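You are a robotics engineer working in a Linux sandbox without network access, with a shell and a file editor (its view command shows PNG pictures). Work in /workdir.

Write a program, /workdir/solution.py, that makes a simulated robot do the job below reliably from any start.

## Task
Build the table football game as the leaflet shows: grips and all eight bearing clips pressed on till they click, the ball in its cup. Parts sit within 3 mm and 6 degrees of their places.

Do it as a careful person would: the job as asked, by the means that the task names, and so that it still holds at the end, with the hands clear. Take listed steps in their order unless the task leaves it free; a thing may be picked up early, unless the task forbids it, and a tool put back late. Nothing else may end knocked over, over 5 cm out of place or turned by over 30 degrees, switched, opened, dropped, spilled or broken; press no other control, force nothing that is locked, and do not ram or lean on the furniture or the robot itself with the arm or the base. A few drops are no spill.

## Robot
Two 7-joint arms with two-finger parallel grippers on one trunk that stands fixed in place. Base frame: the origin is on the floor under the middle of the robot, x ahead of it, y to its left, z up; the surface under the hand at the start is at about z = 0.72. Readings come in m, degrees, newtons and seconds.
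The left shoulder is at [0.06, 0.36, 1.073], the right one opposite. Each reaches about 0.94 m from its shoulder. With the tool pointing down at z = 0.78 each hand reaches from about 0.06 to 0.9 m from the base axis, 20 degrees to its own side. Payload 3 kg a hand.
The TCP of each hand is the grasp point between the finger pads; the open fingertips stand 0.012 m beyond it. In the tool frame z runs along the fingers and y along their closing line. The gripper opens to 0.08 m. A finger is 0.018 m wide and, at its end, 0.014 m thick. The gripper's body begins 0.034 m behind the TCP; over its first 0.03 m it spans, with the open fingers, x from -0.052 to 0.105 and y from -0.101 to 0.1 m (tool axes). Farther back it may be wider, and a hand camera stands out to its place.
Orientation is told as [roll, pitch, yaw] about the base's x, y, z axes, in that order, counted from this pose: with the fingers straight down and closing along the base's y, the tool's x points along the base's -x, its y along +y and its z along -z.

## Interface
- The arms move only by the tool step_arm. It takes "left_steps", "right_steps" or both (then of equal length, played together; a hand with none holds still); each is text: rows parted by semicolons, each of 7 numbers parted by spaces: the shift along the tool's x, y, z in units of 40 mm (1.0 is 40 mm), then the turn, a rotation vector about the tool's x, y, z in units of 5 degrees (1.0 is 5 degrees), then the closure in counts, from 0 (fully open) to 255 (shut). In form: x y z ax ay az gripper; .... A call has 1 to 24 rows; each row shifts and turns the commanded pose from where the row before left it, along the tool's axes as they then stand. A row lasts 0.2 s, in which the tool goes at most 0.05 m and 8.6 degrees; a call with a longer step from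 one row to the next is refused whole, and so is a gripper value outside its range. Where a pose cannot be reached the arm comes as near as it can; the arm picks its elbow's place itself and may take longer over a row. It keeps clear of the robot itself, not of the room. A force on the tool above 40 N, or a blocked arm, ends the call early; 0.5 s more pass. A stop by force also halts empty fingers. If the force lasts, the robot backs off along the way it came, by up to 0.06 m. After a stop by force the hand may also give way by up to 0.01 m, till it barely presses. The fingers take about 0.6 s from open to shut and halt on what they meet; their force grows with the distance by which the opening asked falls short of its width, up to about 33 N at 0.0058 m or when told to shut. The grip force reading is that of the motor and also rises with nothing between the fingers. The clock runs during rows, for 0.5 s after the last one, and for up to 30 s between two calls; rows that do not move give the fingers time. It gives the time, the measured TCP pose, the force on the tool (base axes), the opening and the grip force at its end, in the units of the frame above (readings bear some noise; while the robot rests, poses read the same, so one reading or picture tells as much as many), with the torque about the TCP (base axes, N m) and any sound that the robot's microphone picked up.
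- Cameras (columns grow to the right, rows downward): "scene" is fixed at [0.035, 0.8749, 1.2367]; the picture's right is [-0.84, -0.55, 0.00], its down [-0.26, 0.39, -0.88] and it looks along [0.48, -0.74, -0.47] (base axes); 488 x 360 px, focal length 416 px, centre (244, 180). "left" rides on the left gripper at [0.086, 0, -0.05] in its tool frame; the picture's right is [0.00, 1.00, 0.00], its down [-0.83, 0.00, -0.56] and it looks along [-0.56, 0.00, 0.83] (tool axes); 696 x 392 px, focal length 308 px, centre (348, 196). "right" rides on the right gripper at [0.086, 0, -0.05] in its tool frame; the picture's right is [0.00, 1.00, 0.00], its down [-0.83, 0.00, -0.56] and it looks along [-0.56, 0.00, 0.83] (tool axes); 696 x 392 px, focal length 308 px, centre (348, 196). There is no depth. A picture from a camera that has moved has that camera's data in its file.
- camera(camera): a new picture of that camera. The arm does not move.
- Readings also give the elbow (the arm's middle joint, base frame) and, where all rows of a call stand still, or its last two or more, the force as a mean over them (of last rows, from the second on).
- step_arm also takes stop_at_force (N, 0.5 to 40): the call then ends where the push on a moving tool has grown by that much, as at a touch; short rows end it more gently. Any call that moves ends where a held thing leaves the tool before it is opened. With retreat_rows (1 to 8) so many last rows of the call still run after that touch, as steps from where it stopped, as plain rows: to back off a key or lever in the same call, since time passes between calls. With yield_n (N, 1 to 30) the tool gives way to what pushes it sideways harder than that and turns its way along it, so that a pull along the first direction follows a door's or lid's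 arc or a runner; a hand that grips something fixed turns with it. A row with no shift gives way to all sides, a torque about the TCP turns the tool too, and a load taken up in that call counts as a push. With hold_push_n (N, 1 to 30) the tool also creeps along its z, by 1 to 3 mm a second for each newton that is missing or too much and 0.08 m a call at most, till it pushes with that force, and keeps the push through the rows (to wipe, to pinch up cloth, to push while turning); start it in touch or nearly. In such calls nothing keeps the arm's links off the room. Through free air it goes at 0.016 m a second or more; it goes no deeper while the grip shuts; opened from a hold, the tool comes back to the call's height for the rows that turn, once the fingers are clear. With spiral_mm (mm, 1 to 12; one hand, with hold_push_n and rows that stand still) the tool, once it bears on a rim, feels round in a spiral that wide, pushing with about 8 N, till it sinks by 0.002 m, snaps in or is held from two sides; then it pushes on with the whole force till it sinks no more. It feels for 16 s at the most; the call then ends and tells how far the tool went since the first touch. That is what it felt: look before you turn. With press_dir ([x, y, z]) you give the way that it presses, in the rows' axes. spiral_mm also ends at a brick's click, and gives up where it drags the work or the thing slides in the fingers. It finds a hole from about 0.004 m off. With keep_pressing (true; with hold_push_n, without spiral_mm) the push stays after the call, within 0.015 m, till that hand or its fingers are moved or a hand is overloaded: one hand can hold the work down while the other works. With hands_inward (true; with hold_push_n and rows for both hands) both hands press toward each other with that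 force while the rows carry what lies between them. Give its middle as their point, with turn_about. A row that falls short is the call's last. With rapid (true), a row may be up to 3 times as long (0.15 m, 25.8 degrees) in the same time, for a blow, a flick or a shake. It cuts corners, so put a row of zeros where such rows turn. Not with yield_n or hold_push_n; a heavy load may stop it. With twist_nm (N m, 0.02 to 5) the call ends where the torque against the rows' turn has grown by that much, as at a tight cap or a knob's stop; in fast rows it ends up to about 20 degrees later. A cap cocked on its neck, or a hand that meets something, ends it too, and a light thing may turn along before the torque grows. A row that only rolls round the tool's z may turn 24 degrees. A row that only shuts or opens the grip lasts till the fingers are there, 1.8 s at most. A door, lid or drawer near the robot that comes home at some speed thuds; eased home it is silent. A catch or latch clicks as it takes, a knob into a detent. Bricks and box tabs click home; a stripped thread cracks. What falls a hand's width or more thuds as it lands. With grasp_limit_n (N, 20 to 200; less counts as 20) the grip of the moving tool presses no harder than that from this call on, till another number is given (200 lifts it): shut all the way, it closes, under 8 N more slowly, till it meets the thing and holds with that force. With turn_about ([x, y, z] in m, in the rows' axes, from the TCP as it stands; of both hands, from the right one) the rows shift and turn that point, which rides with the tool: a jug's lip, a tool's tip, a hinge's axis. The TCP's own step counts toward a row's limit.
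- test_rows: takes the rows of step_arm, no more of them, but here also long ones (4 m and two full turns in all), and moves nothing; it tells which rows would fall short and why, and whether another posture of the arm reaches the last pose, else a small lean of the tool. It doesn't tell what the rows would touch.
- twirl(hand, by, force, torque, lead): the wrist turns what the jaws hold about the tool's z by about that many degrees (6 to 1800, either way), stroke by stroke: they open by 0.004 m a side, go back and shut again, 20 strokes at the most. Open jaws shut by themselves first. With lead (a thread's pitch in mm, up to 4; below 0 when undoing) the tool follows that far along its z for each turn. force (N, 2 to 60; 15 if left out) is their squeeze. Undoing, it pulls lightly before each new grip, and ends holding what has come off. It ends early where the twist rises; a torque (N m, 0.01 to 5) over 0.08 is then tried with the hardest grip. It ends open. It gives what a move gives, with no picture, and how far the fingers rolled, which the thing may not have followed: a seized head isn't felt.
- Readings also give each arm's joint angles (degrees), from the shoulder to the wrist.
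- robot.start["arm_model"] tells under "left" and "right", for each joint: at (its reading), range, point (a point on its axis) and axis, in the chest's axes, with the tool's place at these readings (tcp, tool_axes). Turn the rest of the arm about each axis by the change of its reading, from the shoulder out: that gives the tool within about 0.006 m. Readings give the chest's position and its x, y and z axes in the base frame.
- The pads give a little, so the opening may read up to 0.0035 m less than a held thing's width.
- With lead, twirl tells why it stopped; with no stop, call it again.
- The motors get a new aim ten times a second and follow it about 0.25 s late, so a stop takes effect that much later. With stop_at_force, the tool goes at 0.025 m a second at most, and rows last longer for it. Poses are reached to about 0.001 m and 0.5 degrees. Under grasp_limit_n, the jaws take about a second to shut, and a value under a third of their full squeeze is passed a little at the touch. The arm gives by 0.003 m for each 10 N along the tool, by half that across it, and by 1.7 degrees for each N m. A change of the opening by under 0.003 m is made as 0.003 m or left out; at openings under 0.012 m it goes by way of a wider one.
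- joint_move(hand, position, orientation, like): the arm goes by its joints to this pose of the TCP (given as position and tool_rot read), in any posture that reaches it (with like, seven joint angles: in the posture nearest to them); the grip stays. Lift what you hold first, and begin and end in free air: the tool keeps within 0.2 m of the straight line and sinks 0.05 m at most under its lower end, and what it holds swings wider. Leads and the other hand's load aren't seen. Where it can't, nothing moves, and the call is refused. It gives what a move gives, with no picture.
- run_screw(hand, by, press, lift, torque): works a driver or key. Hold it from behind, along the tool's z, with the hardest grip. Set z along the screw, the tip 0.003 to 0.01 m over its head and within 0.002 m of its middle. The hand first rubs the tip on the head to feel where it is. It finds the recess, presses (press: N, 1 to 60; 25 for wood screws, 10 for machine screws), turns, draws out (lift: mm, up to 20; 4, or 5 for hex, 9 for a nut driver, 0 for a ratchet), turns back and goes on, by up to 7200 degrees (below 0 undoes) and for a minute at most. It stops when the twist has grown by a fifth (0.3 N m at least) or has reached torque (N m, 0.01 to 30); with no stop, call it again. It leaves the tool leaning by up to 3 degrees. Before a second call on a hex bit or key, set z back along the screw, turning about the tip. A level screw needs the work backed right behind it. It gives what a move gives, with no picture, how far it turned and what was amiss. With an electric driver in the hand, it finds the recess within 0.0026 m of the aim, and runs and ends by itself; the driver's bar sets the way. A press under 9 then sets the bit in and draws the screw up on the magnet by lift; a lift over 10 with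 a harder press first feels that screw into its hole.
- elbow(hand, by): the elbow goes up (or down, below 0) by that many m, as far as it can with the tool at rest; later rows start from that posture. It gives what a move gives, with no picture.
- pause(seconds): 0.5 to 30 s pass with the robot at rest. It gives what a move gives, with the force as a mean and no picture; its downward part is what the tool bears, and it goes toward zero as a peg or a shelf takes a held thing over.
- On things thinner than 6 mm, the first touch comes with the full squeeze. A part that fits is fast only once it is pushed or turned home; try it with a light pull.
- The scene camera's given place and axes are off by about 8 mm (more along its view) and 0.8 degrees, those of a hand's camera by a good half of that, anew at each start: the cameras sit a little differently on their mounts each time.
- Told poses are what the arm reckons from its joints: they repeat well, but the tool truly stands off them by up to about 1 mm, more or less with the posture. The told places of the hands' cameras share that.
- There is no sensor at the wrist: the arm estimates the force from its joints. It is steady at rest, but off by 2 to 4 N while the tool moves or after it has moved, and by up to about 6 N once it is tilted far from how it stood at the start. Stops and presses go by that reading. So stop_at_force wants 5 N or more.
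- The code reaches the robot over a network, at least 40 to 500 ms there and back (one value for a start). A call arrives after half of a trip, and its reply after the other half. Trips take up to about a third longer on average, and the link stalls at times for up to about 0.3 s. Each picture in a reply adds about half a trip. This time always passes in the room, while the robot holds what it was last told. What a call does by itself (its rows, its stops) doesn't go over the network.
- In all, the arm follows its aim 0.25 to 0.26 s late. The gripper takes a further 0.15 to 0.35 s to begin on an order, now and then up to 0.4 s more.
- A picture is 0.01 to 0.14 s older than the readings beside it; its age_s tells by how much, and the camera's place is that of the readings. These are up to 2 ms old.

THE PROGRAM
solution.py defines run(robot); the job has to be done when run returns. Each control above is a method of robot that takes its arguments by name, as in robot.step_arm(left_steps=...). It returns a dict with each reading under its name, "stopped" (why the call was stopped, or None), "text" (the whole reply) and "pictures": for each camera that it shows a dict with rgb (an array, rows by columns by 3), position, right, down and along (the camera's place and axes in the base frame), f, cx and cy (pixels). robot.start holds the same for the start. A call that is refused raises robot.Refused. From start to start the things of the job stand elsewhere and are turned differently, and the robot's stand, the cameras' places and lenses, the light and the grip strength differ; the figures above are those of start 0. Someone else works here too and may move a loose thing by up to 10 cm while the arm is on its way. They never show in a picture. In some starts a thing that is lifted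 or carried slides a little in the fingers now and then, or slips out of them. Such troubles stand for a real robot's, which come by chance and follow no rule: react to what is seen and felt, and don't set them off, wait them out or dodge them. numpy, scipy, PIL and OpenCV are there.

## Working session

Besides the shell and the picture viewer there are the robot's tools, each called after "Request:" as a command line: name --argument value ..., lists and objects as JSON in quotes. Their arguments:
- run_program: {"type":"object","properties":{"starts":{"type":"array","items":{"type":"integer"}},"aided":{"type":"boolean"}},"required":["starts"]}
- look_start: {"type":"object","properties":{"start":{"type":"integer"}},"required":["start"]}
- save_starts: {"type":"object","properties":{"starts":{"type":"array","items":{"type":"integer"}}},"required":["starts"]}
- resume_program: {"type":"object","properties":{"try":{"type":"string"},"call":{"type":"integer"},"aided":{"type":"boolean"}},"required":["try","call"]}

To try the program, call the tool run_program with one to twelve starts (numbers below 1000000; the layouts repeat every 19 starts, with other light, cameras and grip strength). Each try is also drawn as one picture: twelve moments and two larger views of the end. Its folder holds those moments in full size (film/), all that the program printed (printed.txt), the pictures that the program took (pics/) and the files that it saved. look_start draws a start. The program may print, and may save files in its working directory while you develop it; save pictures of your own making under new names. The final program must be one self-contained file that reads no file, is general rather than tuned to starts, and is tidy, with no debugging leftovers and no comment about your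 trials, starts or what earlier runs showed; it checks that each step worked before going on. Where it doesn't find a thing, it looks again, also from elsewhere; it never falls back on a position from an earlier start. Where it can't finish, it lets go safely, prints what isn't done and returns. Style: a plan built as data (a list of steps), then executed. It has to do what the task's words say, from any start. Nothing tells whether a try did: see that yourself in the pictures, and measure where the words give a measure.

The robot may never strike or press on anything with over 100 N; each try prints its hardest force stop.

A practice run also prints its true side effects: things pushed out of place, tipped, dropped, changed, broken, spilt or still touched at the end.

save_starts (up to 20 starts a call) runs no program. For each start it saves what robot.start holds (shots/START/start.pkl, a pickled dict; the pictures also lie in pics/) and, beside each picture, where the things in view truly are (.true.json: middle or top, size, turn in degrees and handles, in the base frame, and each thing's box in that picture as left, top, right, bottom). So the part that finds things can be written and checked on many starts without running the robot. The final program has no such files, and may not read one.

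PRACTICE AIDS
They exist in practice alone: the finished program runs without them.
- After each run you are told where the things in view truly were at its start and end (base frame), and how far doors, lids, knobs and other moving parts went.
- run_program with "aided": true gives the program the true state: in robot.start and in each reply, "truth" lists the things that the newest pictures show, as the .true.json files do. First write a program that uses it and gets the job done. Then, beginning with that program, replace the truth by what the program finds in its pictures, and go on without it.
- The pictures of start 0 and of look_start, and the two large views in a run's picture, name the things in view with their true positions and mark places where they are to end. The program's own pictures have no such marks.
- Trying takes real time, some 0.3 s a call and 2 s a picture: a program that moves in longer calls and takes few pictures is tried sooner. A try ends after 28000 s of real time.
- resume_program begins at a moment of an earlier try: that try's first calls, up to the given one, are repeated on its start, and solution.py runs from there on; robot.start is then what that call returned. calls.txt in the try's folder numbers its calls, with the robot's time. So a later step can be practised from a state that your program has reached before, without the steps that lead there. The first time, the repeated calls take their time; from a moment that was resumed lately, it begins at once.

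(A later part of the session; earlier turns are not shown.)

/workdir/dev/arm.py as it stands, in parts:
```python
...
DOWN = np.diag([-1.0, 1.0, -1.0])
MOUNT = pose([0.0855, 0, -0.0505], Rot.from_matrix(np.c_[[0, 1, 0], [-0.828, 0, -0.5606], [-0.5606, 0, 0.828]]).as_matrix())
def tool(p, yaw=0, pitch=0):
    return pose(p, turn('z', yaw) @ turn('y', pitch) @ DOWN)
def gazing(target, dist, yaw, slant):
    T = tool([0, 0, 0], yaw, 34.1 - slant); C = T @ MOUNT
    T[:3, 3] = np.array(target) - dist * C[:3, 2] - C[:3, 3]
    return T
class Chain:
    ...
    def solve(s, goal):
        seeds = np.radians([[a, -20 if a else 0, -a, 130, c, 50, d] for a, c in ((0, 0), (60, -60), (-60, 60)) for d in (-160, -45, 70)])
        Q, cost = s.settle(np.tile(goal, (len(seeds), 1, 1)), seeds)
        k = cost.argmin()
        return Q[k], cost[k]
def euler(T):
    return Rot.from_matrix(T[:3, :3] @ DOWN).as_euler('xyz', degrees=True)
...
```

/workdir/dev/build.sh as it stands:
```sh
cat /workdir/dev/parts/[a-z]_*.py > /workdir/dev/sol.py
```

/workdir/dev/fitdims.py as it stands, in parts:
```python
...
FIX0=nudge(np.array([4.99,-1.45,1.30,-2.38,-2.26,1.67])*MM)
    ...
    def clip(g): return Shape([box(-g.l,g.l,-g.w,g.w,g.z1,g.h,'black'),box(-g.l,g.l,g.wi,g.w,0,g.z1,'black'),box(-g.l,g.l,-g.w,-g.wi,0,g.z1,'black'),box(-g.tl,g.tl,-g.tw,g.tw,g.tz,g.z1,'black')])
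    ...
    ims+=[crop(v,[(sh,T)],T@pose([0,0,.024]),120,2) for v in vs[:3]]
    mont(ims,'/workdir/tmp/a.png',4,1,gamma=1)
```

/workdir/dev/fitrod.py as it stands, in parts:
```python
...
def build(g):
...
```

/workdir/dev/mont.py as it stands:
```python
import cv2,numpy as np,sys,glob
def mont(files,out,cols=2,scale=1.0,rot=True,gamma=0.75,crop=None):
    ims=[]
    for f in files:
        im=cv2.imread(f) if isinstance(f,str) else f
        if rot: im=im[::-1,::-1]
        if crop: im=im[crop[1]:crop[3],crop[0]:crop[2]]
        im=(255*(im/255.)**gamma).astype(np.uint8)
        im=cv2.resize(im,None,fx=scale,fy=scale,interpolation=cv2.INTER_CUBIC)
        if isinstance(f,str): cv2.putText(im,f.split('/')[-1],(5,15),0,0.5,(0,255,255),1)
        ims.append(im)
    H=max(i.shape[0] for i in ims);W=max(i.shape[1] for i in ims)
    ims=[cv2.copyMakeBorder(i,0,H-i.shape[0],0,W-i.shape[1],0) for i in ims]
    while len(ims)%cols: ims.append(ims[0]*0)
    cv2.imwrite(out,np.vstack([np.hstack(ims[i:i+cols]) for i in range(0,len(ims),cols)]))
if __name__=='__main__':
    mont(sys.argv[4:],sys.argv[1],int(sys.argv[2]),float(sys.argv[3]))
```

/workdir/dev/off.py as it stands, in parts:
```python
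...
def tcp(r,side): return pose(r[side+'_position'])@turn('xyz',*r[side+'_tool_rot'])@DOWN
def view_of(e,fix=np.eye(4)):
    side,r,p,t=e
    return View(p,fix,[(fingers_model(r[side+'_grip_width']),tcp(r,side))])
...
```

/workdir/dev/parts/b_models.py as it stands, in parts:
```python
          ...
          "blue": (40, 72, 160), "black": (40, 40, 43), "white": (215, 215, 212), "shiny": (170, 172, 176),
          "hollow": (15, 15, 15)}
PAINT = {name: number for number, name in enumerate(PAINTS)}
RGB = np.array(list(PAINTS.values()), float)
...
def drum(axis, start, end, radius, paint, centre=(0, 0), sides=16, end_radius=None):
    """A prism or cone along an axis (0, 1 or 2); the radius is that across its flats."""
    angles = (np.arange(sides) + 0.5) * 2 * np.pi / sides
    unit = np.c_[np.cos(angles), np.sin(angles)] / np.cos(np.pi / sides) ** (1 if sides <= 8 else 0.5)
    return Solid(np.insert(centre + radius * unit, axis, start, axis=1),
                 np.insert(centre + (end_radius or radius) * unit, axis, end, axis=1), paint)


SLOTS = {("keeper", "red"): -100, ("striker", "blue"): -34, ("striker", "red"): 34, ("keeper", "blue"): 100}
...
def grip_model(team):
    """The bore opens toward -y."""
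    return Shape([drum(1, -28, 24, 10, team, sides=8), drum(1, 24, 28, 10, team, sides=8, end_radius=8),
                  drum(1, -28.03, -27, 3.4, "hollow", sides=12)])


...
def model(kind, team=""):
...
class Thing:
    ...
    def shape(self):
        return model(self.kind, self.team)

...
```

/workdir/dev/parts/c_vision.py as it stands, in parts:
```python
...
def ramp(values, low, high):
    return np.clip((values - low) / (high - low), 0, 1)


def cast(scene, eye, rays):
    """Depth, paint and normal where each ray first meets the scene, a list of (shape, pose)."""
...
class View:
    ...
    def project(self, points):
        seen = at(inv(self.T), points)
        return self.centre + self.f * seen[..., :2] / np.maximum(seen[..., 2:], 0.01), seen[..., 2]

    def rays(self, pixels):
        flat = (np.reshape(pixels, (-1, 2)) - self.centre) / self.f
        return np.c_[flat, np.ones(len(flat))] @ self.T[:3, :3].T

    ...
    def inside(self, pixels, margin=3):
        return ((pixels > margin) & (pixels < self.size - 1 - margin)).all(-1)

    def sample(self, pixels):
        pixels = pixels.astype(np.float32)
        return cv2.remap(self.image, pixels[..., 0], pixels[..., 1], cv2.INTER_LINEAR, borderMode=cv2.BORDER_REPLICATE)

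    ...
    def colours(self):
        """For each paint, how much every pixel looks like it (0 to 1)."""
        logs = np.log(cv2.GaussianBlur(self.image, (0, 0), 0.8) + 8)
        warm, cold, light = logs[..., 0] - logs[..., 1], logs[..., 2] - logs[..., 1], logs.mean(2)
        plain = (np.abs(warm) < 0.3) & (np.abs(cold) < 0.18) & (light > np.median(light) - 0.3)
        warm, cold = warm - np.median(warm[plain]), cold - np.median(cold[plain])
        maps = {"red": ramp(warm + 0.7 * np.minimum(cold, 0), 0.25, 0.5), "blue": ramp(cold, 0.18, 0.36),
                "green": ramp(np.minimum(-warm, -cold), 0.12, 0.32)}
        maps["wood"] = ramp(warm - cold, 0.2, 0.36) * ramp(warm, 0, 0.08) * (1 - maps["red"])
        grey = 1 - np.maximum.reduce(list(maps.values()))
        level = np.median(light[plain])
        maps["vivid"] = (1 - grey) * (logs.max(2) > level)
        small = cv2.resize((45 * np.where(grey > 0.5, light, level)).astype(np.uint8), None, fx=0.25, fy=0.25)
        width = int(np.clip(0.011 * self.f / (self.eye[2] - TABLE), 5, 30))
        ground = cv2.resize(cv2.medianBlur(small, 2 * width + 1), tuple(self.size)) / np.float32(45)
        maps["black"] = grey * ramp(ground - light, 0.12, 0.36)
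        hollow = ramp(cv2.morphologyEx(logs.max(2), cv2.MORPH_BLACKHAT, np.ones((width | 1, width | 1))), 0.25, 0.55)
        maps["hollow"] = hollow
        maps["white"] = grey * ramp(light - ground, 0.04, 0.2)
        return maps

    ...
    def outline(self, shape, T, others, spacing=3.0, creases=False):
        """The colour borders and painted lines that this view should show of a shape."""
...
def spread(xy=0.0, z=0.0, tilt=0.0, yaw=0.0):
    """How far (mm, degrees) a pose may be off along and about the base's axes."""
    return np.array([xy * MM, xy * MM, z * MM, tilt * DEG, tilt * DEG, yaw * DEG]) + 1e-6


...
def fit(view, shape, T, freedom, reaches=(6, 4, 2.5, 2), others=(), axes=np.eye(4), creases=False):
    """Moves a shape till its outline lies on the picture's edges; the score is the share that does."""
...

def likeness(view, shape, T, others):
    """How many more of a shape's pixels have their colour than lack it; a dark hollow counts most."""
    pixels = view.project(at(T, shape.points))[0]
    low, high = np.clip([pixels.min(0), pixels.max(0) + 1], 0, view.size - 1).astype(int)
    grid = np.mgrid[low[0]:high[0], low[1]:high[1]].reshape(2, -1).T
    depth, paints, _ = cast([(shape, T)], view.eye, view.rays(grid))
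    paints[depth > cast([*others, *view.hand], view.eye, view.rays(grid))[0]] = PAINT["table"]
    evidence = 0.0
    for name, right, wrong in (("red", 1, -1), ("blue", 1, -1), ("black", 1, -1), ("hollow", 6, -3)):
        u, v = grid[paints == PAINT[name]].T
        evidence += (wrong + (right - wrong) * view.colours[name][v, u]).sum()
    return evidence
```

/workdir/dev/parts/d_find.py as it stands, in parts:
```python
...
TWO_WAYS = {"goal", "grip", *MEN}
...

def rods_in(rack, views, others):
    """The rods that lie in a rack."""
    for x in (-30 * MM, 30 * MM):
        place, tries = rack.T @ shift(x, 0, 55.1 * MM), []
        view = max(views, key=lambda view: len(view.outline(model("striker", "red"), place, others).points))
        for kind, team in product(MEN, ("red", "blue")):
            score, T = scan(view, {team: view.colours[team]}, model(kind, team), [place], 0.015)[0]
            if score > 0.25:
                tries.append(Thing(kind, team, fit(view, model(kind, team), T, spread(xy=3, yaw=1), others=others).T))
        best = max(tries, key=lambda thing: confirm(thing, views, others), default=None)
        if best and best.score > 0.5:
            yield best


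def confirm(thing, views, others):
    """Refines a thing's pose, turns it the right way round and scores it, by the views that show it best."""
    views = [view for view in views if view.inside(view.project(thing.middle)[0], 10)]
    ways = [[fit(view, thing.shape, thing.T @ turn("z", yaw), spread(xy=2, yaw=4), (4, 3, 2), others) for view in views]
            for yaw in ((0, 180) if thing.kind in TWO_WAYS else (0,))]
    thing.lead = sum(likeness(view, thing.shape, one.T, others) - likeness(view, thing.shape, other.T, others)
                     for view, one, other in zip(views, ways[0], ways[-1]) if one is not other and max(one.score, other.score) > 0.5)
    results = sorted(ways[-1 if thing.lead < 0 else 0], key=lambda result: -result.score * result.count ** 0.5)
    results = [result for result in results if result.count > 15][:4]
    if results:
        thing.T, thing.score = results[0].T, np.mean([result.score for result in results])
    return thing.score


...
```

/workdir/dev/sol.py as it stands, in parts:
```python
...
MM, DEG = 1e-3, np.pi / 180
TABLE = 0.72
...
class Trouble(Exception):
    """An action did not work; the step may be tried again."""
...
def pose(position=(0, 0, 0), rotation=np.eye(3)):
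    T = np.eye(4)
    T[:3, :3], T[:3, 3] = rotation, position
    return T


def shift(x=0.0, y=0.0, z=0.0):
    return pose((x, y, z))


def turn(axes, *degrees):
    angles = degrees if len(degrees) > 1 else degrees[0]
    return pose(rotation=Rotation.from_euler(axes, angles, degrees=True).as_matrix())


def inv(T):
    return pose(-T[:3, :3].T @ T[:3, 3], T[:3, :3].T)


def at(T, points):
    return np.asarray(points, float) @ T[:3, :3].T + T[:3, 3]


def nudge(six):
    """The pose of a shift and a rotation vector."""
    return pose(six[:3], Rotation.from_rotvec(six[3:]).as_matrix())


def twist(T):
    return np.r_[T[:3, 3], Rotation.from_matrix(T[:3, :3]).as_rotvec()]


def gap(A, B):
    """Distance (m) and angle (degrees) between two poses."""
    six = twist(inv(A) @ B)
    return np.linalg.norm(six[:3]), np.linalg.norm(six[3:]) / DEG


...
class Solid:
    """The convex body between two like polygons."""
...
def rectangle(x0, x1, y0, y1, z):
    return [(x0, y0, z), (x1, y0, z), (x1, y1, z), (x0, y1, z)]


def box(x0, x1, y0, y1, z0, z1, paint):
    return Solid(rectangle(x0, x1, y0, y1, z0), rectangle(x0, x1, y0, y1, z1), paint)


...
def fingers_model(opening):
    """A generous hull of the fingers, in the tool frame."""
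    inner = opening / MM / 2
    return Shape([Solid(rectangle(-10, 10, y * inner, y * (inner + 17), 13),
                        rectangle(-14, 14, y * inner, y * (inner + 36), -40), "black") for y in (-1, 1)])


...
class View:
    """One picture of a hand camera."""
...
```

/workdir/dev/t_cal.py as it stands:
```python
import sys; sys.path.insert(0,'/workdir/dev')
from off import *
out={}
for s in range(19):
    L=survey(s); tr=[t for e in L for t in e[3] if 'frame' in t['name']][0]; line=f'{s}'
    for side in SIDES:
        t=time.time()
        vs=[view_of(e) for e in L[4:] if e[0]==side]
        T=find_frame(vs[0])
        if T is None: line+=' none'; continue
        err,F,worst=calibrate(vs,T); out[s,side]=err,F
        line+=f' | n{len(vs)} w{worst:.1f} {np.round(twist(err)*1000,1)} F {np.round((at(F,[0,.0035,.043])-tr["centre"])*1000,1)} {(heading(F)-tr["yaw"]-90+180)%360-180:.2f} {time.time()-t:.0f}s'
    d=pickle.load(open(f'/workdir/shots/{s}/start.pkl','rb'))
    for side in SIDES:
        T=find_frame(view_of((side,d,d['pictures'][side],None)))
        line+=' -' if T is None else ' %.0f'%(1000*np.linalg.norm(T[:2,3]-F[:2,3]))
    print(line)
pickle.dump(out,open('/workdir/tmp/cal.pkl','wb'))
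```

```bash
cd /workdir; python - <<'E'
p='dev/parts/c_vision.py'; s=open(p).read()
old=s[s.index("def likeness"):]
new='''def likeness(view, shape, T, others):
    """How many more of a shape's pixels have their colour than lack it."""
    pixels = view.project(at(T, shape.points))[0]
    low, high = np.clip([pixels.min(0), pixels.max(0) + 1], 0, view.size - 1).astype(int)
    grid = np.mgrid[low[0]:high[0], low[1]:high[1]].reshape(2, -1).T
    depth, paints, _ = cast([(shape, T)], view.eye, view.rays(grid))
    paints[depth > cast([*others, *view.hand], view.eye, view.rays(grid))[0]] = PAINT["table"]
    return sum((2 * view.colours[name][tuple(grid[paints == PAINT[name]].T[::-1])] - 1).sum()
               for name in ("red", "blue", "black"))


def bore_evidence(view, T, others):
    """Above 0 where the end of a grip that the view shows agrees with the bore being at -y."""
    end = np.sign(at(inv(T), view.eye)[1])
    face = T @ shift(y=end * 28 * MM)
    eye = at(inv(face), view.eye)
    distance = np.linalg.norm(eye)
    area = end * eye[1] / distance * (view.f * 3.4 * MM / distance) ** 2
    spots = np.array([(x, 0, z) for x, z in product(np.linspace(-6, 6, 13), repeat=2) if np.hypot(x, z) < 6.6]) * MM
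    pixels, depth = view.project(at(face, spots))
    if area < 2 or not view.inside(pixels).all() or (cast([*others, *view.hand], view.eye, view.rays(pixels))[0] < depth).any():
        return 0.0
    light = np.log(view.sample(pixels[None])[0].max(1) + 8)
    middle = np.linalg.norm(spots, axis=1) < 3.1 * MM
    dip = np.percentile(light[~middle], 40) - np.percentile(light[middle], 20)
    return -end * np.clip(dip - 0.12, -0.1, 0.2) * 10 * area


'''
s=s.replace(old,new)
s=s.replace('''        hollow = ramp(cv2.morphologyEx(logs.max(2), cv2.MORPH_BLACKHAT, np.ones((width | 1, width | 1))), 0.25, 0.55)
        maps["hollow"] = hollow
''','')
open(p,'w').write(s)
p='dev/parts/b_models.py'; s=open(p).read()
s=s.replace(',\n          "hollow": (15, 15, 15)}','}').replace(''',
                  drum(1, -28.03, -27, 3.4, "hollow", sides=12)''','')
open(p,'w').write(s)
p='dev/parts/d_find.py'; s=open(p).read()
old=s[s.index("    views = [view for view in views if view.inside(view.project(thing.middle)"):s.index("    results = [result for result in results if result.count > 15]")]
new='''    views = [view for view in views if view.inside(view.project(thing.middle)[0], 10)]
    results = [fit(view, thing.shape, thing.T, spread(xy=2, yaw=4), (4, 3, 2), others) for view in views]
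    if thing.kind in TWO_WAYS:
        thing.lead = sum(right_way(view, thing, result.T, others) for view, result in zip(views, results) if result.score > 0.45)
        if thing.lead < 0:
            results = [fit(view, thing.shape, result.T @ turn("z", 180), spread(xy=2, yaw=4), (4, 3, 2), others)
                       for view, result in zip(views, results)]
    results.sort(key=lambda result: -result.score * result.count ** 0.5)
'''
s=s.replace(old,new)
s=s.replace('''def confirm''','''def right_way(view, thing, T, others):
    """Above 0 where a view speaks for the pose T rather than for the thing turned end for end."""
    if thing.kind == "grip":
        return bore_evidence(view, T, others)
    return likeness(view, thing.shape, T, others) - likeness(view, thing.shape, T @ turn("z", 180), others)


def confirm''')
old=s[s.index("def rods_in"):s.index("def right_way")]
new='''def rods_in(rack, views, others):
    """The rods that lie in a rack."""
    for x in (-30 * MM, 30 * MM):
        place = rack.T @ shift(x, 0, 55.1 * MM)
        view = max(views, key=lambda view: len(view.outline(model("striker", "red"), place, others).points))
        fits = {name: fit(view, model(*name), place, spread(xy=4, z=1, yaw=1), (8, 5, 3, 2), others) for name in SLOTS}
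        name = max(fits, key=lambda name: fits[name].score)
        rod = Thing(*name, fits[name].T)
        if confirm(rod, views, others) > 0.5:
            yield rod


'''
s=s.replace(old,new)
open(p,'w').write(s)
E
sh dev/build.sh; OMP_NUM_THREADS=1 python dev/t_find.py
```

```text
0 16s clips8| | extra ball:0.48 ball:0.47
1 17s clips8| | extra grip:0.64@0.44,0.60
2 23s clips8| | extra 
3 18s clips8| | extra grip:0.63@0.44,0.60 clip:0.46 clip:0.73 clip:0.72 clip:0.72 ball:0.49
4 19s clips8| ball:0.66/0.7 | extra clip:0.47 clip:0.59@0.56,-0.33 clip:0.54 clip:0.52
5 19s clips8| | extra clip:0.47 ring:0.59@0.41,0.38 clip:0.46
6 22s clips7| goalyaw180/420 MISS bearing clip[0.493, -0.068] | extra 
7 20s clips8| | extra 
8 20s clips9| | extra clip:0.49 clip:0.72 clip:0.48
9 20s clips8| goalyaw-180/1037 keeper:0.67/1.4 | extra clip:0.45 clip:0.46
10 17s clips6| gripdir6 clip:0.47/2.4 clip:0.64/0.6 | extra ring:0.75 clip:0.67@0.43,0.45
11 16s clips8| | extra clip:0.67@0.47,0.43
12 18s clips7| MISS bearing clip[0.43, -0.122] | extra clip:0.49 clip:0.46 clip:0.53
13 17s clips8| goal:0.92/4.5 MISS bearing clip[0.568, -0.148] | extra clip:0.75 ring:0.75
14 21s clips8| gripdir0 | extra clip:0.71 clip:0.48
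15 18s clips8| | extra clip:0.49 clip:0.49
16 17s clips7| ball:0.67/1.0 | extra clip:0.49 clip:0.50
17 22s clips8| goal:0.51/3.8 grip:0.94/4.5 grip:0.94/4.2 ball:0.57/1.2 | extra 
18 20s clips7| MISS bearing clip[0.644, -0.123] | extra clip:0.57@0.64,-0.13 ball:0.49
```

```bash
cd /workdir; df -h . | tail -1; du -sh runs; cat > solution.py <<'E'
import sys,pickle; sys.path.insert(0,'/workdir/dev')
from arm import *
def run(robot):
    LOG=[]
    def go(side,T):
        ch=Chain(robot.start['arm_model'][side],robot.start['chest position'])
        q,c=ch.solve(T)
        return robot.joint_move(hand=side,position=T[:3,3].tolist(),orientation=euler(T).tolist(),like=np.degrees(q).tolist())
    def snap():
        r2=robot.pause(seconds=0.5)
        k=robot.camera(camera='left'); LOG.append(('left',{a:b for a,b in r2.items() if a!='pictures'},k['pictures']['left'],None))
    go('right',tool([0.45,-0.15,1.0],0))
    go('left',gazing([0.47,-0.15,1.04],0.30,-90,90)); snap()
    go('right',tool([0.45,-0.15,1.0],90)); snap()
    robot.step_arm(right_steps='0 0 0 0 0 0 255;0 0 0 0 0 0 255'); snap()
    go('right',tool([0.45,-0.15,1.0],180)); snap()
    go('right',tool([0.45,-0.15,1.0],-90)); snap()
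    go('right',pose([0.45,-0.1,1.04],turn('x',90)@DOWN)); snap()
    pickle.dump(LOG,open('log.pkl','wb'))
E
```

```text
/dev/vda        252G  1.9G   80G   3% /
443M	runs
```

Request:
run_program --starts '[0]' --aided true

```text
start 0: the program ran to its end; ended at 32 s after 19 calls; force stops 0; side effects: none; picture: runs/010_start0/film.png
truly, at the start (base frame, m): table football frame middle [0.498, 0.045, 0.763], turned -91.0 degrees; keeper rod middle [0.54, -0.338, 0.763], turned 90.0 degrees; striker rod middle [0.6, -0.338, 0.763], turned -90.0 degrees; red goal middle [0.587, -0.155, 0.744], turned 88.0 degrees; striker rod middle [0.54, 0.358, 0.763], turned 90.0 degrees; keeper rod middle [0.6, 0.358, 0.763], turned -90.0 degrees; blue goal middle [0.391, 0.344, 0.744], turned 151.0 degrees; game ball middle [0.695, 0.374, 0.73], turned 124.0 degrees; rod grip middle [0.448, -0.315, 0.73], turned 137.0 degrees; rod grip middle [0.32, -0.267, 0.73], turned 157.0 degrees; bearing clip middle [0.428, -0.203, 0.729], turned -38.0 degrees; bearing clip middle [0.482, -0.132, 0.729], turned 164.0 degrees; bearing clip middle [0.396, -0.283, 0.729], turned -104.0 degrees; bearing clip middle [0.488, -0.389, 0.729], turned -61.0 degrees; rod grip middle [0.453, 0.271, 0.73], turned -61.0 degrees; rod grip middle [0.427, 0.448, 0.73], turned -55.0 degrees
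truly, at the end (base frame, m): table football frame middle [0.498, 0.045, 0.763], turned -91.0 degrees; keeper rod middle [0.54, -0.338, 0.763], turned 90.0 degrees; striker rod middle [0.6, -0.338, 0.763], turned -90.0 degrees; red goal middle [0.587, -0.155, 0.744], turned 88.0 degrees; striker rod middle [0.54, 0.358, 0.763], turned 90.0 degrees; keeper rod middle [0.6, 0.358, 0.763], turned -90.0 degrees; blue goal middle [0.391, 0.344, 0.744], turned 151.0 degrees; game ball middle [0.695, 0.374, 0.73], turned 124.0 degrees; rod grip middle [0.448, -0.315, 0.73], turned 137.0 degrees; rod grip middle [0.32, -0.267, 0.73], turned 157.0 degrees; bearing clip middle [0.428, -0.203, 0.729], turned -38.0 degrees; bearing clip middle [0.396, -0.283, 0.729], turned -104.0 degrees; bearing clip middle [0.488, -0.389, 0.729], turned -61.0 degrees; rod grip middle [0.453, 0.271, 0.73], turned -61.0 degrees; rod grip middle [0.427, 0.448, 0.73], turned -55.0 degrees; bearing clip middle [0.673, 0.22, 0.729], turned 23.0 degrees
```

```bash
cd /workdir; cat > tmp/a.py <<'E'
import sys; sys.path.insert(0,'/workdir/dev')
from off import *
from fitdims import FIX0
L=pickle.load(open('runs/010_start0/log.pkl','rb')); ims=[]
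for i,ax in ((0,0),(3,0),(1,1),(2,1),(4,1),(5,2)):
    v=view_of(L[i],FIX0); T=tcp(L[i][1],'right')
    a,b=np.meshgrid(np.arange(-.14,.14,.0005),np.arange(-.2,.03,.0005))
    if ax==2: a,b=np.meshgrid(np.arange(-.14,.14,.0005),np.arange(-.115,.115,.0005))
    P=np.stack({0:(a,0*a,b),1:(0*a,a,b),2:(a,b,0*a-.045)}[ax],-1)
    im=v.sample(v.project(at(T,P))[0])[:,:,::-1].astype(np.uint8).copy()
    o=400 if ax<2 else 230
    for k in range(-140,141,20):
        im[:,min(559,280+2*k)]=im[:,min(559,280+2*k)]*0.6+np.array([0,100,100]); cv2.putText(im,str(k),(280+2*k-10,10),0,0.33,(0,255,255),1)
    for k in range(-200,121,20):
        if 0<=o+2*k<460: im[o+2*k]=im[o+2*k]*0.6+np.array([0,100,100]); cv2.putText(im,str(k),(0,o+2*k),0,0.33,(0,255,255),1)
    ims.append(im)
mont(ims,'tmp/a.png',3,1.15,gamma=0.8,rot=False)
E
python tmp/a.py
```

```text
(no output)
```

View /workdir/tmp/a.png

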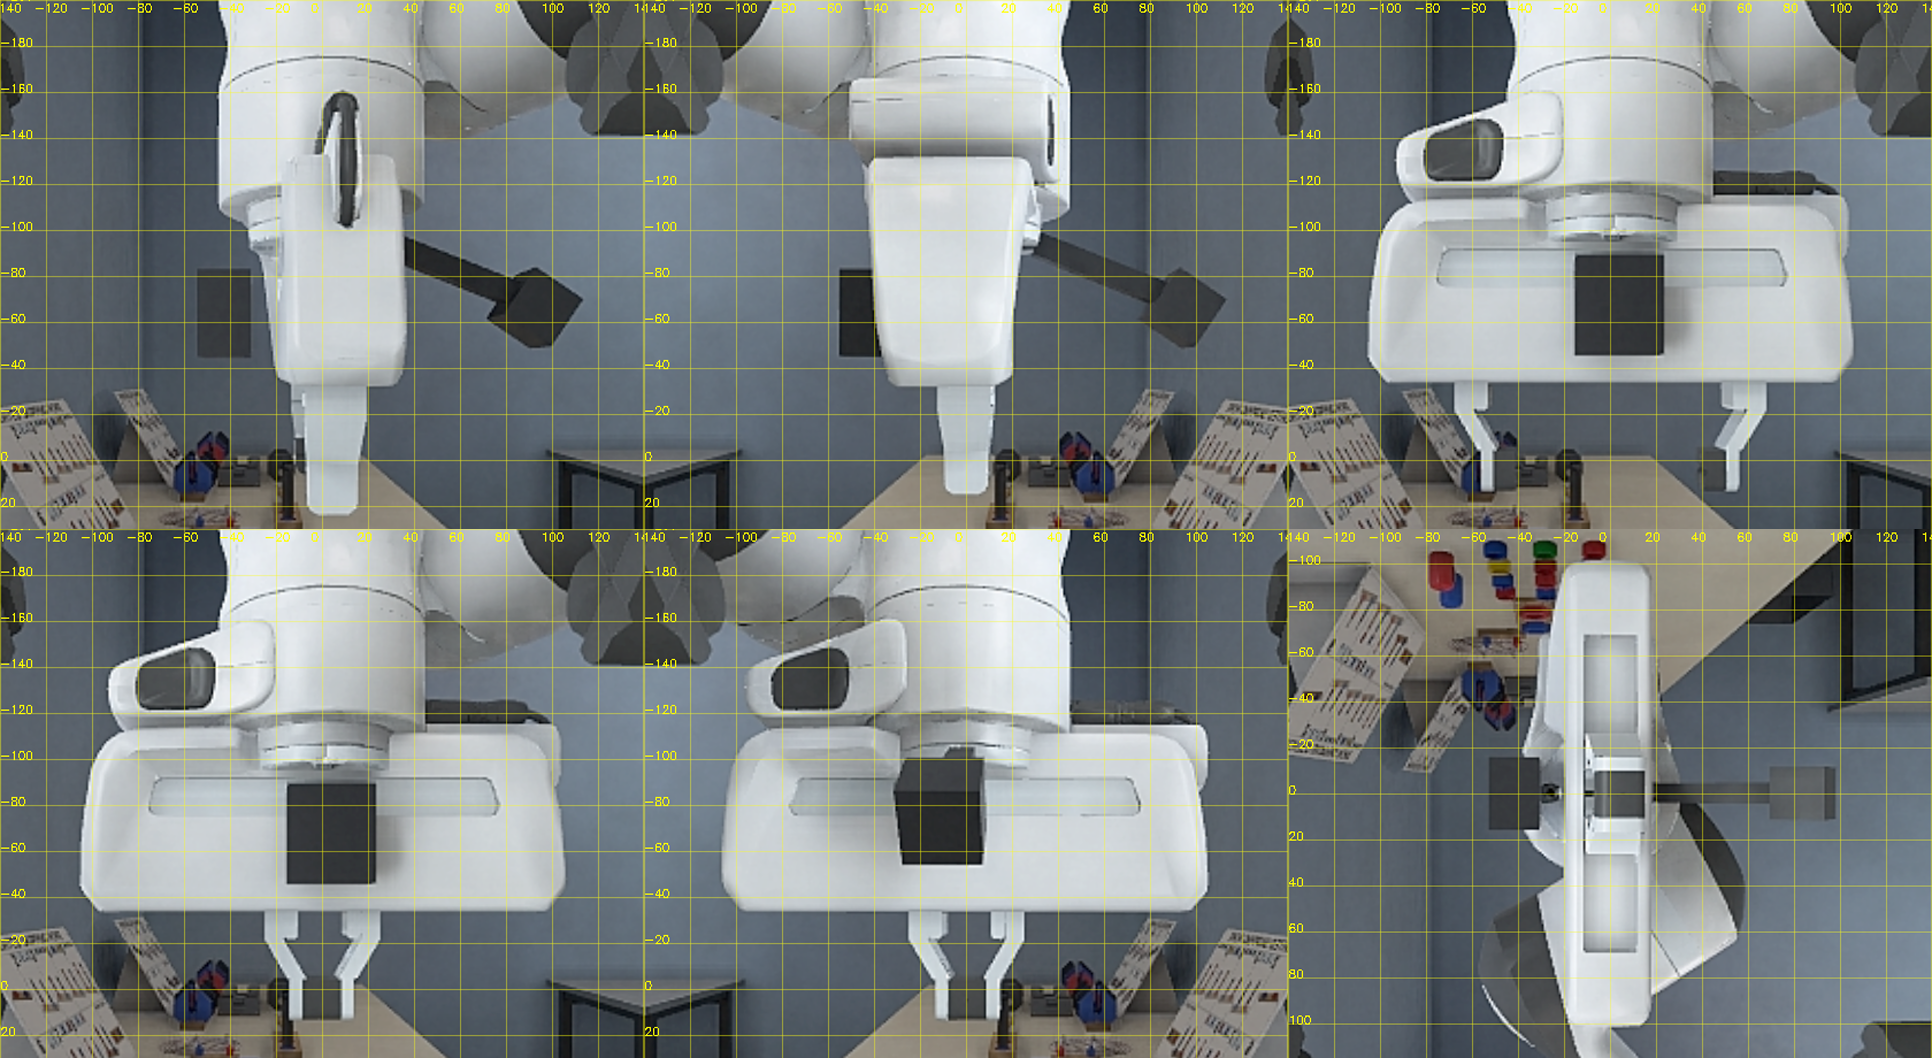

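```bash
cd /workdir
cat > dev/parts/e_arm.py <<'E'
# ---------------------------------------------------------------- arms

CAMERA = shift(0.0855, 0, -0.0505) @ turn("y", -34.1) @ turn("z", 90)
PAD = 3 * MM


def gazing(target, distance, yaw, slant):
    """The tool pose at which the hand camera looks at a point, slant degrees off the vertical."""
    camera = tool((0, 0, 0), yaw, 34.1 - slant) @ CAMERA
    return tool(target - distance * camera[:3, 2] - camera[:3, 3], yaw, 34.1 - slant)


class Chain:
    """The kinematics of one arm; all methods work on stacks of postures (radians)."""

    SEEDS = np.radians([[a, -20 if a else 0, -a, 130, -a, 50, wrist] for a in (0, 60, -60) for wrist in (-160, -45, 70)])

    def __init__(self, arm_model, chest):
        self.zero, self.limits = np.radians(arm_model["at"]), np.radians(arm_model["range"]).T
        self.axes, self.points = np.array(arm_model["axis"]), np.array(arm_model["point"]) + chest
        self.axes /= np.linalg.norm(self.axes, axis=1, keepdims=True)
        self.tool = pose(np.array(arm_model["tcp"]) + chest,
                         Rotation.from_matrix(np.transpose(arm_model["tool_axes"])).as_matrix())

    def forward(self, Q):
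        """The tool's poses, and the joints' axes and points."""
        T, axes, points = np.tile(np.eye(4), (len(Q), 1, 1)), [], []
        for axis, point, angles in zip(self.axes, self.points, (Q - self.zero).T):
            axes.append(T[:, :3, :3] @ axis)
            points.append(T[:, :3, :3] @ point + T[:, :3, 3])
            T[:, :3, :3] = T[:, :3, :3] @ Rotation.from_rotvec(np.outer(angles, axis)).as_matrix()
            T[:, :3, 3] = points[-1] - T[:, :3, :3] @ point
        return T @ self.tool, np.stack(axes, 1), np.stack(points, 1)

    def strain(self, Q):
        """How twisted and how near their limits the joints are, and the slope of that."""
        low, high = np.maximum(0, 1 - (Q - self.limits[0]) / 0.4), np.maximum(0, 1 - (self.limits[1] - Q) / 0.4)
        weights = np.array([0.1, 0, 0.25, 0, 0.25, 0, 0])
        return (weights * Q ** 2 + 4 * (low ** 3 + high ** 3)).sum(1), 2 * weights * Q + 30 * (high ** 2 - low ** 2)

    def settle(self, goals, Q, rounds=35):
        """Postures near Q that reach the goals, and their strain (infinite where they fall short)."""
        for left in range(rounds, 0, -1):
            T, axes, points = self.forward(Q)
            turns = Rotation.from_matrix(goals[:, :3, :3] @ T[:, :3, :3].transpose(0, 2, 1)).as_rotvec()
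            miss = np.c_[goals[:, :3, 3] - T[:, :3, 3], 0.3 * turns][..., None]
            Jt = np.concatenate([np.cross(axes, T[:, None, :3, 3] - points), 0.3 * axes], 2)
            J = Jt.transpose(0, 2, 1)
            ease = -np.clip(0.08 * self.strain(Q)[1], -0.2, 0.2)[..., None] * (left > 5)
            step = (Jt @ np.linalg.solve(J @ Jt + 1e-5 * np.eye(6), miss - J @ ease) + ease)[..., 0]
            step /= np.maximum(1, np.abs(step).max(1, keepdims=True) / 0.4)
            Q = np.clip(Q + step, self.limits[0] + 0.03, self.limits[1] - 0.03)
        return Q, np.where(np.linalg.norm(miss, axis=(1, 2)) < 0.002, self.strain(Q)[0], np.inf)

    def solve(self, goals):
        """The least strained posture for each goal."""
        count = len(self.SEEDS)
        Q, strain = self.settle(np.repeat(goals, count, 0), np.tile(self.SEEDS, (len(goals), 1)))
        best = strain.reshape(-1, count).argmin(1) + count * np.arange(len(goals))
        return Q[best], strain[best]


def filled(solids, spacing):
    """Points all through four-sided solids."""
    points = []
    for solid in solids:
        corners = solid.points[[0, 1, 3, 2, 4, 5, 7, 6]].reshape(2, 2, 2, 3)
        for axis in range(3):
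            count = int(np.linalg.norm(np.diff(corners, axis=axis), axis=-1).max() / spacing) + 2
            corners = np.linspace(corners.take(0, axis), corners.take(1, axis), count, axis=axis)
        points.append(corners.reshape(-1, 3))
    return np.vstack(points)


BODY = filled([Solid(rectangle(-20, 20, -101, 101, -34), rectangle(-32, 32, -104, 104, -115), "white"),
               box(-53, -28, -17, 17, -83, -44, "black"), box(75, 113, -16, 16, -85, -49, "black"),
               box(25, 75, -6, 6, -105, -72, "black")], 0.012)
BODY = np.vstack([BODY, filled([box(-60, 60, -75, 75, -230, -115, "white")], 0.04)])


@cache
def finger_points(opening_mm):
    inner = opening_mm / 2
    return filled([solid for y in (-1, 1) for solid in (
        box(-9, 9, y * inner, y * (inner + 14.5), -5, 12, "black"),
        Solid(rectangle(-9, 9, y * (inner + 8), y * (inner + 14.5), -5),
              rectangle(-11, 11, y * (inner + 12), y * (inner + 26), -24), "white"))], 0.004)


class Relief:
    """The height of whatever stands on the table, on a 1 mm grid."""

    CORNER, SIZE = np.array([0.0, -1.0]), (1400, 2000)

    def __init__(self, scene):
        self.heights, self.grown = np.full(self.SIZE, TABLE, np.float32), {}
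        bodies = [at(T, solid.points) for shape, T in scene for solid in shape.solids]
        for points in sorted(bodies, key=lambda points: points[:, 2].max()):
            hull = cv2.convexHull(np.round((points[:, :2] - self.CORNER)[:, ::-1] / MM).astype(np.int32))
            cv2.fillConvexPoly(self.heights, hull, float(points[:, 2].max()))

    def clearance(self, poses, points, margin_mm):
        """For each pose, how high the points stay over the relief widened by the margin."""
        if margin_mm not in self.grown:
            self.grown[margin_mm] = cv2.dilate(self.heights, np.ones((2 * margin_mm + 1,) * 2))
        placed = points @ poses[:, :3, :3].transpose(0, 2, 1) + poses[:, None, :3, 3]
        cells = np.clip(((placed[..., :2] - self.CORNER) / MM + 0.5).astype(int), 0, np.subtract(self.SIZE, 1))
        return (placed[..., 2] - self.grown[margin_mm][cells[..., 0], cells[..., 1]]).min(1)

    def crowding(self, poses, opening):
        """0 where the hand has ample room, more where it has little, infinite where it would touch."""
        fingers, cost = finger_points(round(opening / MM)), np.zeros(len(poses))
        for finger_margin, body_margin, price in ((1, 5, np.inf), (3, 9, 1.0), (6, 16, 0.3)):
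            free = np.flatnonzero(np.isfinite(cost))
            touches = ((self.clearance(poses[free], fingers, finger_margin) < 1.5 * MM)
                       | (self.clearance(poses[free], BODY, body_margin) < (body_margin - 1) * MM))
            cost[free[touches]] += price
        return cost


class Hand:
    """One arm with its gripper and camera. All moves start from the measured pose."""

    def __init__(self, robot, readings, side):
        self.robot, self.readings, self.side = robot, readings, side
        self.chain = Chain(readings["arm_model"][side], readings["chest position"])
        self.mount_error, self.closure = np.eye(4), 0
        self.held = None
        self.parked = False

    def read(self, name):
        return np.array(self.readings[f"{self.side}_{name}"])

    @property
    def T(self):
        return pose(self.read("position")) @ turn("xyz", *self.read("tool_rot")) @ DOWN

    @property
    def opening(self):
        return float(self.read("grip_width"))

    def call(self, control, **arguments):
        try:
            reply = getattr(self.robot, control)(**arguments)
        except self.robot.Refused as refusal:
            raise Trouble(f"{control} was refused: {refusal}") from refusal
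        self.readings.update(reply)
        return reply

    def rows(self, goals, stride=0.04, swing=7.0):
        """Rows that lead straight through the goals, at most stride (m) and swing (degrees) long."""
        rows, here = [], self.T
        for goal in goals:
            distance, angle = gap(here, goal)
            count, six, start = int(max(distance / stride, angle / swing)) + 1, twist(inv(here) @ goal), here
            for k in range(1, count + 1):
                there = start @ nudge(six * k / count)
                rows.append(twist(inv(here) @ there) / np.repeat([0.04, 5 * DEG], 3))
                here = there
        return rows

    def play(self, rows, **options):
        """Runs rows, in several calls if they are many; gives the last reply."""
        for first in range(0, len(rows), 24):
            text = "; ".join(" ".join(f"{value:.5f}" for value in row) + f" {self.closure}" for row in rows[first:first + 24])
            reply = self.call("step_arm", **{f"{self.side}_steps": text}, **options)
            if reply["stopped"]:
                break
        return reply

    def move(self, *goals, stride=0.04, settle=False):
        """Through free air."""
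        self.parked = False
        reply = self.play(self.rows(goals, stride) + [np.zeros(6)] * (2 if settle else 0))
        distance, angle = gap(self.T, goals[-1])
        if reply["stopped"] or distance > 0.012 or angle > 4:
            raise Trouble(f"the {self.side} hand fell short by {distance / MM:.0f} mm ({reply['stopped']})")

    def feel(self, goal, force):
        """Slowly toward a goal; tells whether a touch ended it."""
        return bool(self.play(self.rows([goal], 0.02), stop_at_force=force)["stopped"])

    def set_opening(self, opening, now=True):
        self.closure = int(np.clip(round(255 * (1 - opening / 0.08)), 0, 255))
        if now:
            self.play([np.zeros(6)])

    def swing_to(self, goal, posture):
        """By the joints, in the given posture."""
        self.parked = False
        orientation = Rotation.from_matrix((goal @ DOWN)[:3, :3]).as_euler("xyz", degrees=True)
        reply = self.call("joint_move", hand=self.side, position=goal[:3, 3].tolist(),
                          orientation=orientation.tolist(), like=np.degrees(posture).tolist())
        if reply["stopped"]:
            raise Trouble(f"the {self.side} arm was stopped: {reply['stopped']}")

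    def view(self, picture=None):
        picture = picture or self.call("camera", camera=self.side)["pictures"][self.side]
        return View(picture, self.mount_error, [(fingers_model(self.opening), self.T)])


E
cat > dev/harness.py <<'E'
"""dev only: records calls and replies; replays a recording up to a call for resume_program"""
import pickle,time,os,json,numpy as np,cv2
class Rec:
    def __init__(s,robot):
        s.robot=robot; s.start=robot.start; s.Refused=robot.Refused; s.n=0; s.log=[]; s.f=open('trace.txt','w'); s.keep(('start',{},robot.start))
    def keep(s,e):
        name,a,r=e
        if isinstance(r,dict):
            r=dict(r); r['pictures']={k:dict(p,rgb=cv2.imencode('.png',p['rgb'])[1]) for k,p in (r.get('pictures') or {}).items() if k!='scene' or name!='start'}
        with open('rec.pkl','ab') as f: pickle.dump((name,a,r),f)
    def note(s,*a):
        print(*a,file=s.f,flush=True)
    def __getattr__(s,name):
        def call(**a):
            s.n+=1
            try: r=getattr(s.robot,name)(**a)
            except s.Refused as e:
                s.keep((name,a,str(e))); s.note(s.n,name,'REFUSED',e); raise
            s.keep((name,a,r))
            if name!='camera':
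                sides=[h for h in('left','right') if h+'_steps' in a or a.get('hand')==h] or ['left','right']
                opt={k:v for k,v in a.items() if not k.endswith('steps') and k not in('hand','position','orientation','like')}
                s.note(s.n,name,opt or '','t%.1f'%r['t'],*[f"{h[0]} p{np.round(np.array(r[h+'_position'])*1000,1).tolist()} r{r[h+'_tool_rot']} F{r[h+'_contact_force']} w{r[h+'_grip_width']*1000:.1f}" for h in sides],r.get('stopped') or '',*[f'{k}={v}' for k,v in r.items() if 'sound' in k or 'heard' in k])
            else: s.note(s.n,'camera',a['camera'])
            return r
        return call
def load(folder):
    out=[]
    with open(folder+'/rec.pkl','rb') as f:
        while True:
            try: name,a,r=pickle.load(f)
            except EOFError: return out
            out.append((name,a,r))
def unpack(r):
    return dict(r,pictures={k:dict(p,rgb=cv2.imdecode(p['rgb'],1)) for k,p in r['pictures'].items()})
class End(BaseException): pass
class Replay:
    """feeds the recorded replies up to call `upto`, then goes live (or raises End)"""
    def __init__(s,folder,upto=None,live=None):
        s.log=load(folder); s.n=0; s.upto=len(s.log)-1 if upto is None else upto; s.live=live; s.start=unpack(s.log[0][2])
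        s.Refused=live.Refused if live else type('Refused',(Exception,),{})
    def __getattr__(s,name):
        def call(**a):
            s.n+=1
            if s.n>s.upto:
                if s.live is None: raise End()
                return getattr(s.live,name)(**a)
            nm,b,r=s.log[s.n]
            if nm!=name: print('REPLAY DIVERGED at',s.n,nm,name); raise End()
            if isinstance(r,str): raise s.Refused(r)
            return unpack(r)
        return call
E
python - <<'E'
import sys; sys.path.insert(0,'/workdir/dev')
import os; os.system('sh /workdir/dev/build.sh')
from sol import *
from arm import MOUNT
print(np.round(CAMERA-MOUNT,4)); print(len(BODY),len(finger_points(30)))
E
```

```text
[[ 0. -0.  0.  0.]
 [ 0.  0.  0.  0.]
 [ 0.  0.  0.  0.]
 [ 0.  0.  0.  0.]]
1416 850
```

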